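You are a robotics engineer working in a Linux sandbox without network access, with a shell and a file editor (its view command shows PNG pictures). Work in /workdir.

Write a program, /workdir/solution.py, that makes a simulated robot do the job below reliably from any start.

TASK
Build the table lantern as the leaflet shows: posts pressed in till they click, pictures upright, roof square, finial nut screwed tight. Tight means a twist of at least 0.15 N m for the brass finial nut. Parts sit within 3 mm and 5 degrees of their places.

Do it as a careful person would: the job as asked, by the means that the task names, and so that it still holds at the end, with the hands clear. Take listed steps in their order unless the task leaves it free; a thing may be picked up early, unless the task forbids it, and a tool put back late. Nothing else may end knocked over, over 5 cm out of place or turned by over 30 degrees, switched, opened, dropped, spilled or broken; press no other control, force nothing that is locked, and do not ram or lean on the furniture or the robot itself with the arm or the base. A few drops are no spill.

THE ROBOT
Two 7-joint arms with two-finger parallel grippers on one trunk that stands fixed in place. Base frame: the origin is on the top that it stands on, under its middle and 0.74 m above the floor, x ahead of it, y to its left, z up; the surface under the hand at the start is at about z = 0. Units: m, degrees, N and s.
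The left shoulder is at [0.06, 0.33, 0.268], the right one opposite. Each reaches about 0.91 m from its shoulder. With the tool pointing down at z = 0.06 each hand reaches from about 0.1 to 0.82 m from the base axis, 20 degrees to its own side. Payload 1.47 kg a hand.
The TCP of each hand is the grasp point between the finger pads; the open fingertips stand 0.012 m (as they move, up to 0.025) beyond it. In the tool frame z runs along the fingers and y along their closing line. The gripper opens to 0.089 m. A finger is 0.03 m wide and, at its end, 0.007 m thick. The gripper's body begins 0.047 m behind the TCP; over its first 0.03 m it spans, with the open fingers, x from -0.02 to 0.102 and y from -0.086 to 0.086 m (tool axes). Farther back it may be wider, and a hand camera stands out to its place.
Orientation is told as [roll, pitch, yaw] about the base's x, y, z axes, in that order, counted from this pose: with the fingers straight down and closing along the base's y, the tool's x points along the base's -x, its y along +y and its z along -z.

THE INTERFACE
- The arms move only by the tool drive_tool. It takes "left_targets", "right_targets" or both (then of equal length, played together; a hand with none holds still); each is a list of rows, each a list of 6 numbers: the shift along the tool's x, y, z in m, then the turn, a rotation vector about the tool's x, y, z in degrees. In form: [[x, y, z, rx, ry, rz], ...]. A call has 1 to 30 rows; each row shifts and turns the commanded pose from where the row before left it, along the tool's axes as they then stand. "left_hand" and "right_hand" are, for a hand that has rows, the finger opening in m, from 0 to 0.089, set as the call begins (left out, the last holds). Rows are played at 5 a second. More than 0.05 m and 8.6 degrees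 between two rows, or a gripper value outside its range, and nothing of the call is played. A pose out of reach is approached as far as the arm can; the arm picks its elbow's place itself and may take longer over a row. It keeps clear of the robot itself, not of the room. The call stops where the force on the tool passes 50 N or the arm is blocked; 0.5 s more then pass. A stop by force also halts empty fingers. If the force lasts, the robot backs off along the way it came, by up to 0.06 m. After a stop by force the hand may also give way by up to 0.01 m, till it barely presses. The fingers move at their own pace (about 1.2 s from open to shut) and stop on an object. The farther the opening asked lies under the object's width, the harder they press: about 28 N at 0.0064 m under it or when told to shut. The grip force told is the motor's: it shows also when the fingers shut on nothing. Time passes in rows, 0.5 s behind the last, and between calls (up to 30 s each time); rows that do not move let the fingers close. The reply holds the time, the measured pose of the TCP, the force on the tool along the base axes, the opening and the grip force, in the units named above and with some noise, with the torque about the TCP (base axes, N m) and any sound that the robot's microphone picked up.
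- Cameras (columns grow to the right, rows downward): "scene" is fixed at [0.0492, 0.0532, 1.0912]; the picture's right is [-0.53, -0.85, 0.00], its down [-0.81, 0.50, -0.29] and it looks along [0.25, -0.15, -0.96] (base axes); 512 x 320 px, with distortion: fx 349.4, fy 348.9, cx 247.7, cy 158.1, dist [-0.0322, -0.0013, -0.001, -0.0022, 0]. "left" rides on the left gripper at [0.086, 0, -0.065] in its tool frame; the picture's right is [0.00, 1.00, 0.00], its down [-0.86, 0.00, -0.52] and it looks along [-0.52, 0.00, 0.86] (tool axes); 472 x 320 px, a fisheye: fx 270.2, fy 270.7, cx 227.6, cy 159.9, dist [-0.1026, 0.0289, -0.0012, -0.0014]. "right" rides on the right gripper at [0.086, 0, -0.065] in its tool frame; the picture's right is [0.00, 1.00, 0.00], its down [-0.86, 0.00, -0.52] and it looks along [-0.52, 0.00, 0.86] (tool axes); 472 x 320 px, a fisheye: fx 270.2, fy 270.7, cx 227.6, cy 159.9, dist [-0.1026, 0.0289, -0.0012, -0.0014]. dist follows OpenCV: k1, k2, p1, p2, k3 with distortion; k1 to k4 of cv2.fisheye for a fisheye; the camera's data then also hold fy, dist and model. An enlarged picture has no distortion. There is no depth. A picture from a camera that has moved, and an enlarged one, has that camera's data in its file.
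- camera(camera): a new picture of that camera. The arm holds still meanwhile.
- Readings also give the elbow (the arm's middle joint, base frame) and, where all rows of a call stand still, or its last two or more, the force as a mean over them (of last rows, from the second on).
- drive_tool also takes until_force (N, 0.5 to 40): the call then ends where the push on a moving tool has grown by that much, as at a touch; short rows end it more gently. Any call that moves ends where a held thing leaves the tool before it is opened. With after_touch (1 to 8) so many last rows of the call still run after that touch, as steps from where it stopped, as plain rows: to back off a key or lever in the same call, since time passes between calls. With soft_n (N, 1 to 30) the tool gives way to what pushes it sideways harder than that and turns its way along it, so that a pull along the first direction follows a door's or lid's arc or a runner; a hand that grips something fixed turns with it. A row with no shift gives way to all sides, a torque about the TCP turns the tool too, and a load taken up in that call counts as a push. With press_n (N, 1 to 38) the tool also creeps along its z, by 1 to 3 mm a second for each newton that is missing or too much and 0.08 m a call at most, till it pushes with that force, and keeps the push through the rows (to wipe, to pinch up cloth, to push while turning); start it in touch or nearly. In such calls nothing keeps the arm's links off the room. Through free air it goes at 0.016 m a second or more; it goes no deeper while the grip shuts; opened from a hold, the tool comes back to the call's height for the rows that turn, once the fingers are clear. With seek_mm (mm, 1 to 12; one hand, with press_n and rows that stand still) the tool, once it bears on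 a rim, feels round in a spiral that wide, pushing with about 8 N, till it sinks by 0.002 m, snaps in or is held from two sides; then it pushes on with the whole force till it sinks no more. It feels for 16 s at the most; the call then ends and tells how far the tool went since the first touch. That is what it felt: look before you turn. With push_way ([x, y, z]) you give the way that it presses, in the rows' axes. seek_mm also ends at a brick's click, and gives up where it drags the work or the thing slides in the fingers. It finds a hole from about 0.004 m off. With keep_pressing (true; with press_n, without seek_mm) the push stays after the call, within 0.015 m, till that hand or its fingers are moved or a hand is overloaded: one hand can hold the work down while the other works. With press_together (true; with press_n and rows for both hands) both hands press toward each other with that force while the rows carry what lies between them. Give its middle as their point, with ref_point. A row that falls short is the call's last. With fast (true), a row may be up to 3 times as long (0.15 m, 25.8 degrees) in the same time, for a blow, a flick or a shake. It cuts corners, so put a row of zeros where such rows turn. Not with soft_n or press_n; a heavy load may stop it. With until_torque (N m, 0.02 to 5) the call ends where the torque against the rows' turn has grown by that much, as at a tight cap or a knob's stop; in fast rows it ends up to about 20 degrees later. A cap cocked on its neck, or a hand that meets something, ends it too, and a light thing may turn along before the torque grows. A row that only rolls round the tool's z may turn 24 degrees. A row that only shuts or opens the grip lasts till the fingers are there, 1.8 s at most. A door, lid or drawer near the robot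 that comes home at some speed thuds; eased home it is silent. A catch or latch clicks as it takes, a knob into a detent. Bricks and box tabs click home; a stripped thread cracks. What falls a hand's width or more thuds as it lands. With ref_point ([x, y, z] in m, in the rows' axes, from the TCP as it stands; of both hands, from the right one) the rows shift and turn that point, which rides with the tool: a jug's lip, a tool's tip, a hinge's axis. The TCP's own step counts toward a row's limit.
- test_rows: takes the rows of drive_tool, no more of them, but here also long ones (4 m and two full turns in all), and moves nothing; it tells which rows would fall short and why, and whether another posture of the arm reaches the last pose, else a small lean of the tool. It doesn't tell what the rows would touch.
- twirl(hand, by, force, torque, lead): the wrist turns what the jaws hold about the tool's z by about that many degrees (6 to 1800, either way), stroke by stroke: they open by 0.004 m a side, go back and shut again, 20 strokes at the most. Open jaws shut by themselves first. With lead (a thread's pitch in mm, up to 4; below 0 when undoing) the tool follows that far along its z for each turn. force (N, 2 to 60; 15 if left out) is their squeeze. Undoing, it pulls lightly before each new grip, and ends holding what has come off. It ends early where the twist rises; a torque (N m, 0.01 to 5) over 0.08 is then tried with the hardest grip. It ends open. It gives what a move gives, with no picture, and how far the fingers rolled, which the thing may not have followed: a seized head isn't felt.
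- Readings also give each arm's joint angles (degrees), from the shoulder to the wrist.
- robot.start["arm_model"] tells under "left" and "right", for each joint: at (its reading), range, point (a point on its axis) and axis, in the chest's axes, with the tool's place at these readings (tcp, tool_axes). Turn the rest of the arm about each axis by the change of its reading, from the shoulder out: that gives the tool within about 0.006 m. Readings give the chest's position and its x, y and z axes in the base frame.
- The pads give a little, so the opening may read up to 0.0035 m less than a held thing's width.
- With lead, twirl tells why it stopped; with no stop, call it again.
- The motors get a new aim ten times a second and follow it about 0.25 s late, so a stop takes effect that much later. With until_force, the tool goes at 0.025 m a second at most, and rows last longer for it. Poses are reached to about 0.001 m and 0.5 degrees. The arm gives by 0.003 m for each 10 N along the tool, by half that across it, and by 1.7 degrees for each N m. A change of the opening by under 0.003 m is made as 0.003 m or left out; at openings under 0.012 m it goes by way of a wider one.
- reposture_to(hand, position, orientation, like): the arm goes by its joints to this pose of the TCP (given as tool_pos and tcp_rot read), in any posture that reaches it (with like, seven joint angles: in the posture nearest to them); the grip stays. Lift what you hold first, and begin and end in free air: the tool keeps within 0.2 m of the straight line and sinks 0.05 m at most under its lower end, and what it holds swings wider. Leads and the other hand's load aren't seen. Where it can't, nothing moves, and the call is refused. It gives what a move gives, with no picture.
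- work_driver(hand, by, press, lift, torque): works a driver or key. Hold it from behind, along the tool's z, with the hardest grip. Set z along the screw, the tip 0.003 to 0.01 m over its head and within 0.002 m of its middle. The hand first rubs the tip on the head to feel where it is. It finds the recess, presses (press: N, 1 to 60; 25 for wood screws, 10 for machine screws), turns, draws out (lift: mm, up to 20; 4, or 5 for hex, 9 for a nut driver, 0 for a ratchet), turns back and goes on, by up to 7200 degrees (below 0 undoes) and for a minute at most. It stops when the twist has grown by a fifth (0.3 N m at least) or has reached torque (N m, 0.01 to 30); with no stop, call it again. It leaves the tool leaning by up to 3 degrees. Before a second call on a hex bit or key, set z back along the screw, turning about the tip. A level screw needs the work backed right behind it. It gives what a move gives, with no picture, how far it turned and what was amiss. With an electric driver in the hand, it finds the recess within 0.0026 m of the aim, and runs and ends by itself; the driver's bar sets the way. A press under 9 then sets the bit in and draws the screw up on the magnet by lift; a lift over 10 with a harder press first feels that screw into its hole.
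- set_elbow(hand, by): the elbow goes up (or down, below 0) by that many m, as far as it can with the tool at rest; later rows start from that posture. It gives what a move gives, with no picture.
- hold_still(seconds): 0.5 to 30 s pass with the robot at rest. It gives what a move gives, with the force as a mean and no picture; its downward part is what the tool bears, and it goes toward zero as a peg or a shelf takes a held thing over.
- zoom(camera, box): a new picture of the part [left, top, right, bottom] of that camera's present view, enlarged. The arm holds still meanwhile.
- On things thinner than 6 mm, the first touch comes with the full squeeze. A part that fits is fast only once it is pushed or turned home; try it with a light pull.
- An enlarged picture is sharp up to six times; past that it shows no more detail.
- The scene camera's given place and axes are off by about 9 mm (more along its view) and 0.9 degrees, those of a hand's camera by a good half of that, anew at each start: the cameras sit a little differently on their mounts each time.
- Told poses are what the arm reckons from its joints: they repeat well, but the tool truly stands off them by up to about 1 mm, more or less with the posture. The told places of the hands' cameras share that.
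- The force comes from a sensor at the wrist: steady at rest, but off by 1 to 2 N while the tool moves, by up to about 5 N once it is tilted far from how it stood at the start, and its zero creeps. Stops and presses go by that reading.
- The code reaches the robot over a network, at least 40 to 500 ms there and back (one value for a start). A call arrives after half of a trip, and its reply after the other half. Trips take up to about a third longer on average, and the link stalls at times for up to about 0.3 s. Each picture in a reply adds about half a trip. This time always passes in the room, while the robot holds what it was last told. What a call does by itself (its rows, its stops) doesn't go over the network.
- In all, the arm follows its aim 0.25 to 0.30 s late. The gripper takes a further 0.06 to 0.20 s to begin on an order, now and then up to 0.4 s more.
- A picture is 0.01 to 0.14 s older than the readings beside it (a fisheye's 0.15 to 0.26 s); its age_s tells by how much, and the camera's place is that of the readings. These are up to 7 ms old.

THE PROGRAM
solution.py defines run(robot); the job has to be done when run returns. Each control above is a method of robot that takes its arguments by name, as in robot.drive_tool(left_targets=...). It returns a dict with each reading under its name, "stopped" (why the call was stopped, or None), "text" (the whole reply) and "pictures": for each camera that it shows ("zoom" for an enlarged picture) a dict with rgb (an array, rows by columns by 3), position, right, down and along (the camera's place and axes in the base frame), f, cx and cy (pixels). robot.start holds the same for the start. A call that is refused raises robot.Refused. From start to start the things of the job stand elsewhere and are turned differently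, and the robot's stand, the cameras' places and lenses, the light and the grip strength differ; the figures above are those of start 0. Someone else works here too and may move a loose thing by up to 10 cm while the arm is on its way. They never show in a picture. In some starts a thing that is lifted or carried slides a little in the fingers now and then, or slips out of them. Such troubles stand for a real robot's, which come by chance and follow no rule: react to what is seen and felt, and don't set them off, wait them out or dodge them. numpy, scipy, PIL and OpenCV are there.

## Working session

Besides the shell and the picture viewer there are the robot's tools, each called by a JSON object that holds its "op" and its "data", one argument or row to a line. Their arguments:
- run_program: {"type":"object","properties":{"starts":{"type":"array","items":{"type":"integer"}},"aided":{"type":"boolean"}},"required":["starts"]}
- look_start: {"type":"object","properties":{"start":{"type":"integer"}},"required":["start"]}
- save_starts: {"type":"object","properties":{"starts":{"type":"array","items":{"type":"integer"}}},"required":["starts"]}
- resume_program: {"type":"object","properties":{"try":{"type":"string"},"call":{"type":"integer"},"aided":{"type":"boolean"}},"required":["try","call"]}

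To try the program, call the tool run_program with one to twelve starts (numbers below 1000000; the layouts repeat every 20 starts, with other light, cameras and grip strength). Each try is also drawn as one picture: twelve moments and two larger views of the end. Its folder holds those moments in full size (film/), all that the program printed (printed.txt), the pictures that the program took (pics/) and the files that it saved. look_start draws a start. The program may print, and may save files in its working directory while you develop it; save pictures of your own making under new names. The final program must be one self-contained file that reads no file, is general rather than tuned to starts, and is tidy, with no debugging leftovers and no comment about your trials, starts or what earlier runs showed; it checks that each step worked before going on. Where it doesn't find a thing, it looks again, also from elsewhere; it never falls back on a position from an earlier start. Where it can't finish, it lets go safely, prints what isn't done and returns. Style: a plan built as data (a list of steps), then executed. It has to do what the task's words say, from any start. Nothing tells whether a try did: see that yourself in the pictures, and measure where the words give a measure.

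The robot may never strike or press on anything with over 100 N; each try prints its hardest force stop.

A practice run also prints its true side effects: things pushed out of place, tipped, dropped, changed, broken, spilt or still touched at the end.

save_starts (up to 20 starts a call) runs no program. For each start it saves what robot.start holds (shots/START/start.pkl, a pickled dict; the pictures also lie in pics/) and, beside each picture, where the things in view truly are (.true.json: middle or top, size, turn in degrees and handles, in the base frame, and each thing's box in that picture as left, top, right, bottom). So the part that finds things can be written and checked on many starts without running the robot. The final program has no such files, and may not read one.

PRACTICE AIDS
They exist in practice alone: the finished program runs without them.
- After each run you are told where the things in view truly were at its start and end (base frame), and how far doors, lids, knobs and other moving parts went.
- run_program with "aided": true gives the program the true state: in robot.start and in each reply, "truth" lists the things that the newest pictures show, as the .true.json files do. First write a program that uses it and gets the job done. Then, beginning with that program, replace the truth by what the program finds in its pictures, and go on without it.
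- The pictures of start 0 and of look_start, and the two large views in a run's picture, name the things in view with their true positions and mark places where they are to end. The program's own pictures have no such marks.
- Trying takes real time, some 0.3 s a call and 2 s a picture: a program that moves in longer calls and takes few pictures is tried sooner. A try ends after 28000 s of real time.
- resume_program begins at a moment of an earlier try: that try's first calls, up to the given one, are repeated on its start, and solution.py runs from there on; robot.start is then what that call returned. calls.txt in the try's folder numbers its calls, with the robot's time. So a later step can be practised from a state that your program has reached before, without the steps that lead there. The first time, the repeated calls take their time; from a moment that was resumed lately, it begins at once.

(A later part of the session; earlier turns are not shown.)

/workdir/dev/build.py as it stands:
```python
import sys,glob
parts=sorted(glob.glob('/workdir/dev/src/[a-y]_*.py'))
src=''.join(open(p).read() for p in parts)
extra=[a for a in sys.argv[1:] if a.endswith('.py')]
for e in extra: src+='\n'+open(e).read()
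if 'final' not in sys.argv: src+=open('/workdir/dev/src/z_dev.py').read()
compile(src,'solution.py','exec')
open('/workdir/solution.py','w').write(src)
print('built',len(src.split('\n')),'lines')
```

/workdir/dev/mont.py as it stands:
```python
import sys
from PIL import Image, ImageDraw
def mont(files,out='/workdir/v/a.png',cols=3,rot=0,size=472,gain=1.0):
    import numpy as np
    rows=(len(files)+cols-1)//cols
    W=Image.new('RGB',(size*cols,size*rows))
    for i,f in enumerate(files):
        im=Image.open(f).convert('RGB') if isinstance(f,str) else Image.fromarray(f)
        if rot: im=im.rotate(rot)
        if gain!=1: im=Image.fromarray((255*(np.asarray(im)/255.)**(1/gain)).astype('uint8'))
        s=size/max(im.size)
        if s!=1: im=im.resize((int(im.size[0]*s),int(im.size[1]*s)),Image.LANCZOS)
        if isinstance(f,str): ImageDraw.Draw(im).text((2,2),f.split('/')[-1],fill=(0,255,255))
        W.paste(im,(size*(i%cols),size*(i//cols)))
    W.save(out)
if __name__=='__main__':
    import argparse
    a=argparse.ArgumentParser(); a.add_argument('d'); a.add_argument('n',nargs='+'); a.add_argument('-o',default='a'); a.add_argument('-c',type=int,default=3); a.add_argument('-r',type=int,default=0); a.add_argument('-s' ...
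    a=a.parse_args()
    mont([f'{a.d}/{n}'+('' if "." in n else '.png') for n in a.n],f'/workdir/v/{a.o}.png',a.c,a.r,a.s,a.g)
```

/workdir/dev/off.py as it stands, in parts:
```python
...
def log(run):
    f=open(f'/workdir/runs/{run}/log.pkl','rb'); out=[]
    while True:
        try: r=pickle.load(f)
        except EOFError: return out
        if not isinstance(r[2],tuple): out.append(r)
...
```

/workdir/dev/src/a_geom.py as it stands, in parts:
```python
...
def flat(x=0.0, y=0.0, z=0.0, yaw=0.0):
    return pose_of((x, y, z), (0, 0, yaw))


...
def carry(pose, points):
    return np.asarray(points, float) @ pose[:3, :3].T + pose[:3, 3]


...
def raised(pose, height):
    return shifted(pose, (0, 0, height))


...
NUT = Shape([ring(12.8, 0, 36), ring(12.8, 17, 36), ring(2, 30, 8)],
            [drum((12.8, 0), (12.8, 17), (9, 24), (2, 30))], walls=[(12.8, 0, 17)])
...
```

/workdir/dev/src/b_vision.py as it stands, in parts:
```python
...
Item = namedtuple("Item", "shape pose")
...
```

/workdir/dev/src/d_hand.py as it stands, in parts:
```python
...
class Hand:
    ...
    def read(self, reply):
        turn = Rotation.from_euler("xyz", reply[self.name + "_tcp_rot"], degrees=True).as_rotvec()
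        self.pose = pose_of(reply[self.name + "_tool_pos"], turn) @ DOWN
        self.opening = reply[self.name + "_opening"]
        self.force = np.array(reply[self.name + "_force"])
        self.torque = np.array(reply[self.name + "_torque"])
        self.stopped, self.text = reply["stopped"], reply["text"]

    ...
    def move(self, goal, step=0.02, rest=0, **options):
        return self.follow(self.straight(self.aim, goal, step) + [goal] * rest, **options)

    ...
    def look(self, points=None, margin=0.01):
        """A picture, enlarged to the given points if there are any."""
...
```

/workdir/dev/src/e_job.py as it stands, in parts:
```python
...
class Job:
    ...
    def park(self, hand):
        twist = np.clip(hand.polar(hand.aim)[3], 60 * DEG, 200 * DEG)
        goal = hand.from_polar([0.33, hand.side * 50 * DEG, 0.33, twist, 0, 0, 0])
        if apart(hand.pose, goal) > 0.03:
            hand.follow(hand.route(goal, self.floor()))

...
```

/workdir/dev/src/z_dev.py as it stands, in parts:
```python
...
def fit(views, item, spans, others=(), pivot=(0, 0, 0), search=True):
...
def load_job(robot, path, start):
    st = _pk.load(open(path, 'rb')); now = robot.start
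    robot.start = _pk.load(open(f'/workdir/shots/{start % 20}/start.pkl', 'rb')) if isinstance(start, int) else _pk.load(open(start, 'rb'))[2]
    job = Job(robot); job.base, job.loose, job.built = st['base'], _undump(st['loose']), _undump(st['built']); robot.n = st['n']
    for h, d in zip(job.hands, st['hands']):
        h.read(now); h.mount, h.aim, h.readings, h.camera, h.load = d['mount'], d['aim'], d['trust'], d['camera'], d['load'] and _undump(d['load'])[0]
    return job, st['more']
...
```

```bash
cd /workdir && python3 - <<'EOF'
exec(open('/workdir/dev/off.py').read())
for run in ('011_start0','012_start0'):
  L=log(run); last=None
  for i,(n,k,r) in enumerate(L):
    if 'right_tool_pos' in r and (run[2]=='2' or i>112):
        print(run,i,n,'L' if 'left_targets' in k else 'R',r['clock'],r['right_tool_pos'],r['left_joint angles'])
EOF
cat > dev/m5.py <<'EOF'
def run(robot):
    job,more=load_job(robot,'/workdir/runs/012_start0/states/nut.pkl',0)
    h=job.hands[0]; seat=more['seat']; robot.n=326
    def see():
        it=Item(NUT,flat(.311,-.115,0.232)); v=h.look(carry(it.pose,NUT.points),0.015); fit([v],it,{0:.003,1:.003,2:.008},pivot=(0,0,.02))
    for k in range(2):
        r=robot.twirl(hand=h.name,by=900,force=15,torque=0.25,lead=1.0); h.read(r); print({k:v for k,v in r.items() if not k.startswith(('left','right','chest','text'))}); see()
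    h.aim=h.pose; h.readings=1
    h.move(raised(h.aim,0.06),rest=2); job.park(h); print(robot.hold_still(seconds=0.5)['left_joint angles'])
EOF
python3 dev/build.py dev/m5.py; tail -3 runs/012_start0/calls.txt
```

```text
011_start0 113 drive_tool R 510.9 [0.3084, -0.116, 0.2399] [-7.8, -35.4, -30.6, 126.7, -17.1, 84.9, -59.5]
011_start0 114 drive_tool R 512.7 [0.3072, -0.1162, 0.3098] [-7.8, -35.4, -30.6, 126.7, -17.1, 84.9, -59.5]
011_start0 116 drive_tool R 517.3 [0.2717, -0.5821, 0.3307] [-7.8, -35.4, -30.6, 126.7, -17.1, 84.9, -59.5]
011_start0 118 drive_tool L 522.9 [0.2712, -0.582, 0.3306] [34.2, -55.4, 6.4, 178.9, 6.3, 56.5, -73.6]
011_start0 120 drive_tool L 525.9 [0.2714, -0.5819, 0.3305] [85.6, -76.3, -68.0, 176.6, -67.1, 77.6, -25.6]
011_start0 121 drive_tool L 528.1 [0.2714, -0.5819, 0.3305] [87.5, -70.1, -80.5, 177.3, -79.4, 70.5, -23.3]
011_start0 122 drive_tool L 530.2 [0.2714, -0.5819, 0.3305] [87.4, -70.1, -80.4, 177.4, -79.4, 70.5, -23.3]
011_start0 123 drive_tool L 531.8 [0.2714, -0.5819, 0.3305] [85.4, -75.3, -70.2, 177.0, -69.4, 76.3, -25.5]
011_start0 124 drive_tool L 537.0 [0.2713, -0.5821, 0.3305] [172.3, -28.2, -93.7, 95.5, -28.4, 83.6, -45.8]
011_start0 127 drive_tool L 539.3 [0.2714, -0.5819, 0.3305] [171.8, -29.5, -94.8, 99.6, -30.0, 79.5, -45.1]
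011_start0 128 drive_tool L 540.8 [0.2714, -0.582, 0.3305] [171.8, -29.8, -95.1, 100.4, -30.4, 78.6, -44.8]
011_start0 130 twirl R 591.5 [0.2714, -0.5819, 0.3305] [170.8, -33.9, -91.7, 100.0, -34.4, 80.7, -42.7]
012_start0 0 start R 538.9 [0.2713, -0.5823, 0.3737] [171.6, -29.6, -95.0, 100.6, -30.3, 78.4, -44.8]
012_start0 1 drive_tool L 540.0 [0.2713, -0.5823, 0.3737] [171.6, -29.5, -94.8, 100.3, -30.2, 78.8, -44.9]
012_start0 2 drive_tool L 541.5 [0.2713, -0.5823, 0.3737] [171.7, -29.7, -95.0, 100.5, -30.4, 78.4, -44.8]
012_start0 3 drive_tool L 542.6 [0.2713, -0.5823, 0.3737] [171.6, -29.7, -94.9, 100.1, -30.3, 78.8, -45.0]
012_start0 4 drive_tool L 544.0 [0.2713, -0.5823, 0.3737] [171.6, -29.8, -95.0, 100.5, -30.5, 78.5, -44.8]
012_start0 5 drive_tool L 545.1 [0.2713, -0.5823, 0.3737] [171.2, -29.6, -94.5, 100.5, -30.3, 78.7, -44.9]
012_start0 6 drive_tool L 546.9 [0.2713, -0.5823, 0.3737] [170.9, -30.0, -94.8, 101.6, -30.7, 77.5, -44.6]
012_start0 8 twirl R 610.3 [0.2713, -0.5823, 0.3737] [172.6, -52.6, -81.2, 99.2, -51.1, 91.0, -152.3]
012_start0 10 twirl R 673.0 [0.2713, -0.5823, 0.3737] [173.3, -53.1, -81.2, 99.1, -52.1, 91.9, -152.6]
built 912 lines
324 610.5 s zoom
325 673.0 s twirl
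326 673.1 s zoom
```

{"op": "resume_program", "data": {
  "try": "012_start0",
  "call": 325
}}

```text
start 0: the program ran to its end; ended at 731 s after 7 calls; force stops 0; side effects: none; picture: runs/013_start0/film.png
truly, at the start (base frame, m): lantern base middle [0.31, -0.115, 0.015], turned -53.0 degrees; painted panel middle [0.257, -0.303, 0.076], turned -92.0 degrees; painted panel middle [0.301, -0.304, 0.076], turned -92.0 degrees; painted panel middle [0.349, -0.306, 0.076], turned -92.0 degrees; painted panel middle [0.397, -0.307, 0.076], turned -92.0 degrees; brass candle socket middle [0.498, -0.036, 0.017], turned 4.0 degrees; battery candle middle [0.488, 0.114, 0.04], turned -23.0 degrees; lantern top frame middle [0.193, -0.49, 0.036], turned -171.0 degrees; lantern roof middle [0.457, -0.538, 0.022], turned -109.0 degrees; lantern post middle [0.37, 0.244, 0.092], turned -79.0 degrees; lantern post middle [0.379, 0.195, 0.092], turned -79.0 degrees; lantern post middle [0.389, 0.146, 0.092], turned -79.0 degrees; lantern post middle [0.399, 0.097, 0.092], turned -79.0 degrees; brass finial nut middle [0.212, 0.21, 0.015], turned -138.0 degrees; panel holder middle [0.327, -0.305, 0.015], turned -92.0 degrees; leaflet middle [0.654, -0.1, 0.133], turned -90.0 degrees
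truly, at the end (base frame, m): lantern base middle [0.31, -0.115, 0.015], turned -52.0 degrees; painted panel middle [0.34, -0.155, 0.1], turned -142.0 degrees; painted panel middle [0.28, -0.075, 0.1], turned -142.0 degrees; painted panel middle [0.27, -0.145, 0.1], turned -52.0 degrees; lantern top frame middle [0.31, -0.115, 0.206], turned -52.0 degrees; lantern roof middle [0.311, -0.115, 0.208], turned -52.0 degrees; lantern post middle [0.24, -0.106, 0.1], turned -142.0 degrees; lantern post middle [0.301, -0.185, 0.1], turned -142.0 degrees; lantern post middle [0.32, -0.045, 0.1], turned -142.0 degrees; lantern post middle [0.38, -0.124, 0.1], turned -52.0 degrees; brass finial nut middle [0.31, -0.115, 0.245], turned -176.0 degrees; red tape gun middle [0.284, 0.884, 0.029], turned 10.0 degrees
  #327 708s twirl l0 by=900 force=15 torque=0.25 lead=1.0 p=[311.1,-113.7,258.7] r=[0.1,-0.4,76.2] F=[0.0,0.2,0.3] T=[-0.03,0.0,0.0] o=40.2 g=0.1 fingers rolled: 258.0 / strokes: 4 / stopped: the twist at the wrist rose to the torque asked for
{'stopped': 'the twist at the wrist rose to the torque asked for', 'clock': 708.0, 'fingers rolled': 258.0, 'strokes': 4, 'pictures': {}}
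    fit 328 NUT [311.6 -114.3 230.0 | [0. 0.] yaw 0.0] d=[ 0.6  0.7 -2. ] [0. 0. 0.] score 0.72 n 68
  #329 722s twirl l0 by=900 force=15 torque=0.25 lead=1.0 p=[311.5,-113.8,258.5] r=[0.0,-0.4,70.2] F=[0.1,-0.1,-0.2] T=[0.01,0.01,0.01] o=39.4 g=0.1 fingers rolled: 1.0 / strokes: 2 / stopped: the twist at the wrist rose to the torque asked for
{'stopped': 'the twist at the wrist rose to the torque asked for', 'clock': 721.6, 'fingers rolled': 1.0, 'strokes': 2, 'pictures': {}}
    fit 330 NUT [312.3 -113.5 229.3 | [0. 0.] yaw 0.0] d=[ 1.3  1.5 -2.7] [0. 0. 0.] score 0.78 n 68
  #331 724s drive l5  p=[311.2,-113.7,318.4] r=[0.0,-0.4,70.2] F=[0.1,-0.1,-0.2] T=[0.0,0.02,0.01] o=39.4 g=0.0 
  #332 730s drive l26  p=[273.7,582.4,329.3] r=[0.1,0.1,-179.6] F=[0.3,-0.1,0.0] T=[0.02,0.05,0.01] o=39.4 g=0.1 
  #333 731s hold_ l0 seconds=0.5 p=[273.9,582.3,329.4] r=[0.1,0.1,-179.6] F=[0.2,-0.2,0.1] T=[0.02,0.04,0.01] o=39.4 g=0.0 
[35.8, -62.6, -47.5, 123.0, -42.4, 104.5, -3.5]
cpu 1
```

```bash
cd /workdir && ls -la . dev dev/src runs && wc -l dev/src/*.py
```

```text
.:
total 84
drwxr-xr-x  8 agent agent  4096 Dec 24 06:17 .
drwxr-xr-x 22 root  root   4096 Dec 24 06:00 ..
drwxr-xr-x  3 agent agent  4096 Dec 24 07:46 dev
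drwxr-xr-x  2 agent agent  4096 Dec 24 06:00 pics
drwxr-xr-x 14 agent agent  4096 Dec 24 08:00 runs
drwxr-xr-x 22 agent agent  4096 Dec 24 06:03 shots
-rw-r--r--  1 agent agent 45861 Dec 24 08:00 solution.py
drwxr-xr-x  3 agent agent  4096 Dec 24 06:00 start0
drwxr-xr-x  2 agent agent  4096 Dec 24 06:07 v

dev:
total 100
drwxr-xr-x 3 agent agent 4096 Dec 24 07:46 .
drwxr-xr-x 8 agent agent 4096 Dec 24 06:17 ..
-rw-r--r-- 1 agent agent 2894 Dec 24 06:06 base.py
-rw-r--r-- 1 agent agent  404 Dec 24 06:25 build.py
-rw-r--r-- 1 agent agent  176 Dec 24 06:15 cal0l.npy
-rw-r--r-- 1 agent agent  176 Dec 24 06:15 cal0r.npy
-rw-r--r-- 1 agent agent  994 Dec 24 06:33 lay.py
-rw-r--r-- 1 agent agent 2214 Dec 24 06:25 m1.py
-rw-r--r-- 1 agent agent  438 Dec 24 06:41 m2.py
-rw-r--r-- 1 agent agent 2375 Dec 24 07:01 m3.py
-rw-r--r-- 1 agent agent  612 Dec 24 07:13 m4.py
-rw-r--r-- 1 agent agent  636 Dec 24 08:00 m5.py
-rw-r--r-- 1 agent agent 3288 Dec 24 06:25 mech1.py
-rw-r--r-- 1 agent agent 1196 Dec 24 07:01 mont.py
-rw-r--r-- 1 agent agent 1383 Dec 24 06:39 off.py
-rw-r--r-- 1 agent agent  588 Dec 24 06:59 pr.py
drwxr-xr-x 2 agent agent 4096 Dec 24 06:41 src
-rw-r--r-- 1 agent agent  628 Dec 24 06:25 state0.pkl
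-rw-r--r-- 1 agent agent  353 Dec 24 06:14 t1.py
-rw-r--r-- 1 agent agent 1926 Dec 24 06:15 t2.py
-rw-r--r-- 1 agent agent 1013 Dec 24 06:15 t3.py
-rw-r--r-- 1 agent agent 1221 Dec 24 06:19 t4.py
-rw-r--r-- 1 agent agent  801 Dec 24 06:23 t5.py
-rw-r--r-- 1 agent agent  612 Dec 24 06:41 truth.py
-rw-r--r-- 1 agent agent 3292 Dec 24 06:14 vis0.py

dev/src:
total 64
drwxr-xr-x 2 agent agent  4096 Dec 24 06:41 .
drwxr-xr-x 3 agent agent  4096 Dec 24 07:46 ..
-rw-r--r-- 1 agent agent 10613 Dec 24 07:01 a_geom.py
-rw-r--r-- 1 agent agent  9790 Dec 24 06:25 b_vision.py
-rw-r--r-- 1 agent agent  7503 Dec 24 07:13 d_hand.py
-rw-r--r-- 1 agent agent 12535 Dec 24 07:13 e_job.py
-rw-r--r-- 1 agent agent  4783 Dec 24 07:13 z_dev.py

runs:
total 56
drwxr-xr-x 14 agent agent 4096 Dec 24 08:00 .
drwxr-xr-x  8 agent agent 4096 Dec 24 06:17 ..
drwxr-xr-x  3 agent agent 4096 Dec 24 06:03 002_start1
drwxr-xr-x  4 agent agent 4096 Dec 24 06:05 003_start0
drwxr-xr-x  4 agent agent 4096 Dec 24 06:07 004_start0
drwxr-xr-x  4 agent agent 4096 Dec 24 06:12 005_start0
drwxr-xr-x  4 agent agent 4096 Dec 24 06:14 006_start0
drwxr-xr-x  4 agent agent 4096 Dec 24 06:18 007_start0
drwxr-xr-x  5 agent agent 4096 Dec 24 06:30 008_start0
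drwxr-xr-x  6 agent agent 4096 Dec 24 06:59 009_start0
drwxr-xr-x  6 agent agent 4096 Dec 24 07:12 010_start0
drwxr-xr-x  6 agent agent 4096 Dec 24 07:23 011_start0
drwxr-xr-x  6 agent agent 4096 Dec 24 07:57 012_start0
drwxr-xr-x  5 agent agent 4096 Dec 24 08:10 013_start0
  248 dev/src/a_geom.py
  191 dev/src/b_vision.py
  145 dev/src/d_hand.py
  246 dev/src/e_job.py
   71 dev/src/z_dev.py
  901 total
```

```bash
cd /workdir && cat dev/src/a_geom.py
```

```text
"""Builds the table lantern of the leaflet: socket, candle, posts, panels, top frame, roof, nut.

Parts are found in the hand cameras by colour and measured by fitting their edges. Each camera is
first calibrated on the lantern's base. Lengths are in metres, angles in radians unless named.
"""
import functools
import itertools
from collections import namedtuple

import cv2
import numpy as np
from scipy.spatial import ConvexHull
from scipy.spatial.transform import Rotation

DEG = np.pi / 180
QUARTER = np.pi / 2
MM = 0.001


class Trouble(Exception):
    """A step went wrong in a way that a fresh attempt may mend."""


# ---------------------------------------------------------------- poses (4 x 4 matrices)

def pose_of(position=(0, 0, 0), turn=(0, 0, 0)):
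    pose = np.eye(4)
    pose[:3, :3] = Rotation.from_rotvec(np.array(turn, float)).as_matrix()
    pose[:3, 3] = position
    return pose


def flat(x=0.0, y=0.0, z=0.0, yaw=0.0):
    return pose_of((x, y, z), (0, 0, yaw))


def inverse(pose):
    return np.linalg.inv(pose)


def carry(pose, points):
    return np.asarray(points, float) @ pose[:3, :3].T + pose[:3, 3]


def shifted(pose, shift):
    return pose_of(shift) @ pose


def raised(pose, height):
    return shifted(pose, (0, 0, height))


def turn_of(pose):
    return Rotation.from_matrix(pose[:3, :3]).as_rotvec()


def yaw_of(pose):
    return np.arctan2(pose[1, 0] - pose[0, 1], pose[0, 0] + pose[1, 1])


def lean_of(pose):
    return np.arccos(np.clip(pose[2, 2], -1, 1))


def wrap(angle, period=2 * np.pi):
    return (angle + period / 2) % period - period / 2


def apart(a, b):
    """Distance between two poses, seen from above."""
    return np.hypot(*(a[:2, 3] - b[:2, 3]))


DOWN = np.diag([-1.0, 1, -1, 1])        # the tool with its fingers down, closing along y
CORNERS = [(1, 1), (-1, 1), (-1, -1), (1, -1)]


# ---------------------------------------------------------------- shapes of the parts

def line(a, b, count, trim=0.1):
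    """Samples of a straight edge: rows of point and direction."""
    a, b = np.array(a, float), np.array(b, float)
    steps = np.linspace(trim, 1 - trim, count)[:, None]
    return np.hstack([a + (b - a) * steps, np.tile((b - a) / np.linalg.norm(b - a), (count, 1))])


def outline(half_x, half_y, z, count, at=(0, 0), trim=0.1):
    ends = [(at[0] + i * half_x, at[1] + j * half_y, z) for i, j in CORNERS]
    return np.vstack([line(ends[k - 1], ends[k], count, trim) for k in range(4)])


def ring(radius, z, count, at=(0, 0)):
    a = np.arange(count) * 2 * np.pi / count
    return np.column_stack([at[0] + radius * np.cos(a), at[1] + radius * np.sin(a), np.full(count, z),
                            -np.sin(a), np.cos(a), np.zeros(count)])


def block(half_x, half_y, low, high, at=(0, 0)):
    return np.array([(at[0] + i * half_x, at[1] + j * half_y, z) for i, j in CORNERS for z in (low, high)])


def drum(*levels, at=(0, 0)):
    """Corner points of a round body, from pairs of radius and height."""
    return np.vstack([ring(radius, z, 20, at)[:, :3] for radius, z in levels])


def skin_of(solid, spacing=6 * MM):
    """Points spread over the surface of a convex solid."""
    points = []
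    for corners in solid[ConvexHull(solid).simplices]:
        count = int(np.ceil(np.linalg.norm(corners - np.roll(corners, 1, axis=0), axis=1).max() / spacing))
        shares = np.array([(i, j, count - i - j) for i in range(count + 1) for j in range(count + 1 - i)])
        points.append(shares @ corners / count)
    points = np.vstack(points)
    return points[np.unique((points / spacing * 2).round(), axis=0, return_index=True)[1]]


class Shape:
    """A rigid thing, given in mm: its sharp edges, its upright round walls and its convex solids."""

    def __init__(self, edges, solids, walls=()):
        self.edges = np.vstack(edges) * [MM, MM, MM, 1, 1, 1] if edges else np.zeros((0, 6))
        self.walls = [np.array(wall) * MM for wall in walls]
        self.solids = [solid * MM for solid in solids]
        self.faces = [np.unique(ConvexHull(solid).equations.round(7), axis=0) for solid in self.solids]
        self.points = np.vstack(self.solids)
        self.top = self.points[:, 2].max()
        self.radius = np.hypot(*self.points[:, :2].T).max()

    def skin(self):
        return np.vstack([skin_of(solid) for solid in self.solids])

    def samples(self, eye):
        """The edges, with the outlines of the round walls as they show from the eye."""
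        rows = [self.edges]
        for radius, low, high in self.walls:
            spread = np.arccos(min(1.0, radius / (np.hypot(*eye[:2]) + 1e-9)))
            if np.hypot(*eye[:2]) > 0.15 * abs(eye[2] - high) + radius:
                for a in np.arctan2(eye[1], eye[0]) + np.array([-spread, spread]):
                    x, y = radius * np.cos(a), radius * np.sin(a)
                    rows.append(line((x, y, low), (x, y, high), 8))
        return np.vstack(rows)

    def hides(self, points, eye):
        """Which of the points lie behind this shape, seen from the eye; all in its own frame."""
        hidden = np.zeros(len(points), bool)
        for faces in self.faces:
            start = points @ faces[:, :3].T + faces[:, 3] + 0.25 * MM
            slope = (eye - points) @ faces[:, :3].T
            cross = -start / np.where(np.abs(slope) < 1e-12, 1e-12, slope)
            enters = np.where(slope < 0, cross, 0).max(axis=1)
            leaves = np.where(slope >= 0, cross, 1).min(axis=1)
            hidden |= np.maximum(enters, 0) < np.minimum(leaves, 1)
        return hidden


class Group:
    """Several shapes fixed to one another, used like one. Only edges within the `levels` count."""

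    def __init__(self, items, levels=(-1, 1)):
        self.items, self.levels = list(items), levels
        self.points = np.vstack([carry(pose, shape.points) for shape, pose in self.items])
        self.top = self.points[:, 2].max()
        self.radius = np.hypot(*self.points[:, :2].T).max()

    @property
    def skin(self):
        return np.vstack([carry(pose, shape.skin) for shape, pose in self.items])

    def samples(self, eye):
        rows = [(shape.samples(carry(inverse(pose), eye)), pose) for shape, pose in self.items]
        edges = np.vstack([np.hstack([carry(pose, e[:, :3]), e[:, 3:] @ pose[:3, :3].T]) for e, pose in rows])
        return edges[(edges[:, 2] >= self.levels[0]) & (edges[:, 2] <= self.levels[1])]

    def hides(self, points, eye):
        return np.any([shape.hides(carry(inverse(pose), points), carry(inverse(pose), eye))
                       for shape, pose in self.items], axis=0)


def post_edges():
    edges = [ring(2.2, 167, 10), ring(4, 163, 12), outline(6, 6, 0, 4)]
    for i, j in CORNERS:
        edges.append(outline(3.2, 3.2, 153.7, 3, at=(5.8 * i, 5.8 * j), trim=0.25))
        edges.append(line((8.8 * i, 8.8 * j, 14), (8.8 * i, 8.8 * j, 154), 14, 0.03))
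        edges.append(line((6 * i, 6 * j, 0), (6 * i, 6 * j, 14), 3))
        edges.append(line((3 * i, 9 * j, 14), (9 * i, 9 * j, 14), 2, 0.3))
        edges.append(line((9 * i, 3 * j, 14), (9 * i, 9 * j, 14), 2, 0.3))
    return edges


HOLES = [(50 * i, 50 * j) for i, j in CORNERS]
BASE = Shape([outline(68, 68, 30, 16, trim=0.05), ring(24, 30, 32)]
             + [outline(6.3, 6.3, 30, 4, hole, 0.25) for hole in HOLES],
             [block(68, 68, 12, 30), block(75, 75, 0, 12)])
SOCKET = Shape([ring(23, 34, 40), ring(20, 34, 40), ring(23, 1.5, 40)],
               [drum((23, 1.5), (23, 34), (22, 0))], walls=[(23, 2, 34)])
CANDLE = Shape([ring(17.2, 61, 40), ring(18.5, 1.5, 40)],
               [drum((17.5, 0), (18.5, 1.5), (18.5, 58), (17.2, 61)), drum((2, 61), (4, 68), (0.5, 80))],
               walls=[(18.5, 2, 58)])
POST = Shape(post_edges(),
             [block(6, 6, 0, 14), block(5, 5, 14, 154), drum((4, 154), (4, 163), (2.2, 167))]
             + [block(3.2, 3.2, 14, 154, (5.8 * i, 5.8 * j)) for i, j in CORNERS], walls=[(4, 154, 163)])
PANEL = Shape([line((-44.5, 2 * j, z), (44.5, 2 * j, z), 16, 0.03) for j in (-1, 1) for z in (0, 139)]
              + [line((44.5 * i, -2, z), (44.5 * i, 2, z), 4, 0.25) for i in (-1, 1) for z in (0, 139)]
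              + [line((44.5 * i, 2 * j, 0), (44.5 * i, 2 * j, 139), 14, 0.03) for i, j in CORNERS],
              [block(44.5, 2, 0, 139)])
FRAME = Shape([outline(64, 64, 16, 16, trim=0.05), outline(64, 64, 0, 8), ring(2.7, 72, 12)]
              + [outline(14, 36, 16, 8, (26 * i, 0)) for i in (-1, 1)]
              + [ring(4.8, 16, 12, hole) for hole in HOLES],
              [block(12, 64, 0, 16, (x, 0)) for x in (-52, 0, 52)]
              + [block(64, 14, 0, 16, (0, y)) for y in (-50, 50)] + [drum((3, 16), (3, 72))], walls=[(3, 16, 71)])
ROOF = Shape([outline(75, 75, 4, 20, trim=0.03), ring(4, 44, 16), ring(15, 44, 16)],
             [np.vstack([block(75, 75, 0, 4), block(18, 18, 27, 28)]), drum((15, 28), (15, 44))])
NUT = Shape([ring(12.8, 0, 36), ring(12.8, 17, 36), ring(2, 30, 8)],
            [drum((12.8, 0), (12.8, 17), (9, 24), (2, 30))], walls=[(12.8, 0, 17)])
POST_HOLDER = Shape([outline(100, 30, 22, 16)], [block(100, 30, 0, 22)])
PANEL_HOLDER = Shape([outline(50, 95, 30, 16)], [block(50, 95, 0, 30)])
LEAFLET = Shape([], [np.vstack([block(97, 210, 0, 2), block(2, 210, 263, 265, (55, 0))])])


def fingertip(opening):
    """How far the fingertips stand beyond the TCP."""
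    return 0.0255 - 0.0135 * ((opening - 0.012) / 0.077) ** 2


def finger_shape(opening):
    """The fingers in the tool's frame, a little swollen, for telling what they hide."""
    gap, tip = opening / 2 / MM, fingertip(opening) / MM
    solids = []
    for side in (-1, 1):
        solids.append(block(17, 5, tip - 44, tip + 2, (0, side * (gap + 4))))
        solids.append(block(14, 9, tip - 50, tip - 2, (0, side * (gap + 9))))
        solids.append(block(19, 45, -60, tip - 38, (0, side * (gap + 41))))
    return Shape([], solids + [block(37, 60, -120, -44)])


def room_for(tool, opening, points):
    """How far the points stay from the gripper, and from all the space behind it."""
    half, tip = opening / 2, fingertip(opening)
    boxes = [(-0.016, 0.016, half + 0.009, tip), (-0.016, 0.016, half + 0.019, tip - 0.025),
             (-0.02, 0.02, half + 0.036, tip - 0.048), (-0.037, 0.037, min(half + 0.05, 0.087), -0.04),
             (0, 0.108, 0.03, -0.047), (-0.057, 0.05, 0.055, -0.08)]
    x, y, z = carry(inverse(tool), points).T
    return min(np.linalg.norm(np.maximum([np.maximum(back - x, x - front), np.abs(y) - side, z - end], 0), axis=0).min()
               for back, front, side, end in boxes)
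```

```bash
cd /workdir && cat dev/src/b_vision.py
```

```text
# ---------------------------------------------------------------- pictures and edge fitting

Item = namedtuple("Item", "shape pose")
Fit = namedtuple("Fit", "pose score count")

SLIDE = (0, 1, 5)                       # freedoms of a pose: shifts along x, y, z, then turns about them
SPOT = (0, 1)


class View:
    """A picture with its camera, whose `told` pose is corrected by `mount`."""

    def __init__(self, picture, told, mount, in_front=()):
        self.told = told
        self.focal = np.array([picture["f"], picture.get("fy", picture["f"])])
        self.centre = np.array([picture["cx"], picture["cy"]])
        self.fisheye = picture["dist"] if picture.get("model") == "fisheye" else None
        self.rgb = np.asarray(picture["rgb"])
        self.size = np.array(self.rgb.shape[1::-1])
        self.tone = 16 * np.sqrt(self.rgb.astype(np.float32) + 8)
        self.smooth = cv2.GaussianBlur(self.tone, (0, 0), 1.0)
        self.in_front = list(in_front)
        self.set_mount(mount)

    def set_mount(self, mount):
        self.pose = self.told @ pose_of(mount[:3], mount[3:])
        self.eye = self.pose[:3, 3]

    def project(self, points):
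        local = (points - self.eye) @ self.pose[:3, :3]
        if self.fisheye is None:
            scale = 1 / np.maximum(local[..., 2], 1e-6)
        else:
            radius = np.hypot(local[..., 0], local[..., 1]) + 1e-12
            angle = np.minimum(np.arctan2(radius, local[..., 2]), 1.4)
            scale = angle * np.polyval([*self.fisheye[::-1], 1], angle ** 2) / radius
        return local[..., :2] * scale[..., None] * self.focal + self.centre

    def pixel_size(self, point):
        return np.linalg.norm(point - self.eye) / self.focal[0]

    def shows(self, points, items=()):
        """Which of the points are in the picture and behind none of the items."""
        pixels = self.project(points)
        seen = np.all((pixels > 4) & (pixels < self.size - 5), axis=1)
        for shape, pose in [*items, *self.in_front]:
            back = inverse(pose)
            seen[seen] = ~shape.hides(carry(back, points[seen]), carry(back, self.eye))
        return seen

    def visible_edges(self, item, others):
        """The item's edge samples that show, in its own frame."""
        edges = item.shape.samples(carry(inverse(item.pose), self.eye))
        return edges[self.shows(carry(item.pose, edges[:, :3]), [item, *others])]

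    def project_edges(self, edges, pose):
        """Pixels of the edge samples, and the edges' normals in the picture."""
        pixels = self.project(carry(pose, edges[:, :3]))
        along = self.project(carry(pose, edges[:, :3] + 0.1 * MM * edges[:, 3:])) - pixels
        along /= np.linalg.norm(along, axis=1, keepdims=True) + 1e-12
        return pixels, along[:, ::-1] * [-1, 1]

    def edge_offsets(self, pixels, normals, spread):
        """How far along each normal the likeliest edge lies, and how strong it is."""
        steps = np.arange(-2 * spread - 2, 2 * spread + 2.1, 0.5)
        across = pixels[:, None] + normals[:, None] * steps[None, :, None]
        profile = sum(sample(self.smooth, across + k * (normals[:, ::-1] * [1, -1])[:, None]) for k in (-2, 0, 2))
        slope = np.linalg.norm(profile[:, 2:] - profile[:, :-2], axis=2) / 3
        before, here, after, steps = slope[:, :-2], slope[:, 1:-1], slope[:, 2:], steps[2:-2]
        merit = ((here >= before) & (here > after)) * here ** 0.7 * np.exp(-0.5 * (steps / spread) ** 2)
        best = np.arange(len(pixels)), merit.argmax(axis=1)
        bend = np.minimum(before[best] - 2 * here[best] + after[best], -1e-6)
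        offset = steps[best[1]] + np.clip(0.25 * (before[best] - after[best]) / bend, -0.5, 0.5)
        return offset, here[best] * (merit[best] > 0)

    def edge_maps(self, blur):
        """Edge strength across each of eight directions."""
        image = cv2.GaussianBlur(self.tone, (0, 0), max(1.0, blur / 2))
        dx, dy = (cv2.Sobel(image, cv2.CV_32F, *order) / 8 for order in ((1, 0), (0, 1)))
        maps = []
        for a in np.arange(8) * np.pi / 8:
            across = np.linalg.norm(dx * np.cos(a) + dy * np.sin(a), axis=2)
            along = np.linalg.norm(dy * np.cos(a) - dx * np.sin(a), axis=2)
            strength = np.maximum(across - 0.5 * along, 0)
            maps.append(cv2.GaussianBlur(strength / (strength + 5), (0, 0), max(0.5, blur / 2)))
        return np.array(maps)


def sample(image, pixels):
    pixels = pixels.astype(np.float32)
    return cv2.remap(image, pixels[..., 0], pixels[..., 1], cv2.INTER_LINEAR, borderMode=cv2.BORDER_REPLICATE)


def nudged(pose, change, pivot):
    """The pose shifted and turned in its own axes, about its point `pivot`."""
    return pose @ pose_of(np.add(pivot, change[:3]), change[3:]) @ pose_of(np.negative(pivot))


def grid_search(views, item, others, spans, pivot):
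    """The pose, within the span of each freedom, at which the item's edges meet most edges."""
    reach = np.linalg.norm(item.shape.points - pivot, axis=1).max()
    levers = [1, 1, 1, reach, reach, item.shape.radius]
    travel = np.array([spans[k] * levers[k] for k in spans])
    step = max(0.5 * MM, (np.prod(2 * travel) / 3000) ** (1 / len(spans)))
    axes = [np.linspace(-spans[k], spans[k], 2 * int(np.ceil(t / step)) + 1) for k, t in zip(spans, travel)]
    changes = np.zeros((np.prod([len(axis) for axis in axes]), 6))
    changes[:, list(spans)] = list(itertools.product(*axes))
    turns = Rotation.from_rotvec(changes[:, 3:]).as_matrix()
    total = np.zeros(len(changes))
    for view in views:
        edges = view.visible_edges(item, others)
        if len(edges) == 0:
            continue
        normals = view.project_edges(edges, item.pose)[1]
        way = np.round(np.arctan2(normals[:, 1], normals[:, 0]) * 8 / np.pi).astype(int) % 8
        maps = view.edge_maps(0.7 * step / view.pixel_size(carry(item.pose, pivot)))
        points = (edges[:, :3] - pivot) @ turns.transpose(0, 2, 1) + (pivot + changes[:, None, :3])
        pixels = np.clip(view.project(carry(item.pose, points)).round(), 0, view.size - 1).astype(int)
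        total += maps[way, pixels[..., 1], pixels[..., 0]].sum(axis=1)
    return nudged(item.pose, changes[total.argmax()], pivot), step


def edge_weights(offsets, strengths, spread):
    return np.clip(strengths / 8 - 0.2, 0, 1) / (1 + (2 * offsets / spread) ** 2) ** 2


def fit(views, item, spans, others=(), pivot=(0, 0, 0), search=True):
    """Fits an item to the pictures. `spans` tells, for each freedom that it has, how far it may be off.

    The score is the share of its visible edges that the pictures bear out.
    """
    pivot, free = np.array(pivot, float), list(spans)
    pose, step = grid_search(views, item, others, spans, pivot) if search else (item.pose, 1.0 * MM)
    prior = np.diag([1 / spans[k] ** 2 for k in free])
    moved = np.zeros(len(free))
    for turn, slack in enumerate(np.geomspace(step, 0.3 * MM, 7)):
        if turn % 3 == 0:
            shown = [(view, view.visible_edges(Item(item.shape, pose), others)) for view in views]
            shown = [(view, edges) for view, edges in shown if len(edges)]
        normal, pull, borne = prior.copy(), -prior @ moved, []
        for view, edges in shown:
            spread = max(1.5, slack / view.pixel_size(carry(pose, pivot)))
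            pixels, normals = view.project_edges(edges, pose)
            offsets, strengths = view.edge_offsets(pixels, normals, spread)
            slopes = np.column_stack([
                ((view.project(carry(nudged(pose, np.eye(6)[k] * 1e-5, pivot), edges[:, :3])) - pixels)
                 * normals).sum(axis=1) / 1e-5 for k in free])
            weighted = slopes.T * edge_weights(offsets, strengths, spread)
            normal, pull = normal + weighted @ slopes, pull + weighted @ offsets
            borne += list((np.abs(offsets) < spread) & (strengths > 2.5))
        change = np.zeros(6)
        change[free] = np.linalg.solve(normal, pull)
        moved += change[free]
        pose = nudged(pose, change, pivot)
    return Fit(pose, float(np.mean(borne)) if borne else 0.0, len(borne))


def calibrate(views, base_poses):
    """The camera's mount and the base's pose that agree best with all the views of the base.

    `base_poses` holds the pose fitted to each view alone. Returns the mount, the pose and the misfit.
    """
    matches = []
    for view, pose in zip(views, base_poses):
        edges = view.visible_edges(Item(BASE, pose), ())
        pixels, normals = view.project_edges(edges, pose)
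        offsets, strengths = view.edge_offsets(pixels, normals, 1.5)
        matches.append((edges[:, :3], pixels + normals * offsets[:, None], normals,
                        edge_weights(offsets, strengths, 2.0)))
    first = base_poses[0]
    start = np.array([0, 0, 0, 0, 0, 0, *first[:2, 3], yaw_of(first)])

    def misses(x):
        rows = []
        for view, pose, (points, pixels, normals, _) in zip(views, base_poses, matches):
            view.set_mount(x[:6])
            yaw = yaw_of(pose) + wrap(x[8] - yaw_of(pose), QUARTER)
            rows.append(((view.project(carry(flat(x[6], x[7], 0, yaw), points)) - pixels) * normals).sum(axis=1))
        return np.concatenate(rows)

    weights = np.concatenate([match[3] for match in matches])
    prior = np.diag(1 / np.array([4 * MM] * 3 + [0.4 * DEG] * 3 + [1, 1, 1]) ** 2)
    x = start.copy()
    for _ in range(5):
        miss = misses(x)
        slopes = np.column_stack([(misses(x + 1e-6 * unit) - miss) / 1e-6 for unit in np.eye(9)])
        x -= np.linalg.solve(slopes.T * weights @ slopes + prior, slopes.T * weights @ miss + prior @ (x - start))
    misfit = np.sqrt(weights @ misses(x) ** 2 / weights.sum())
    return x[:6], flat(x[6], x[7], 0, x[8]), misfit
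```

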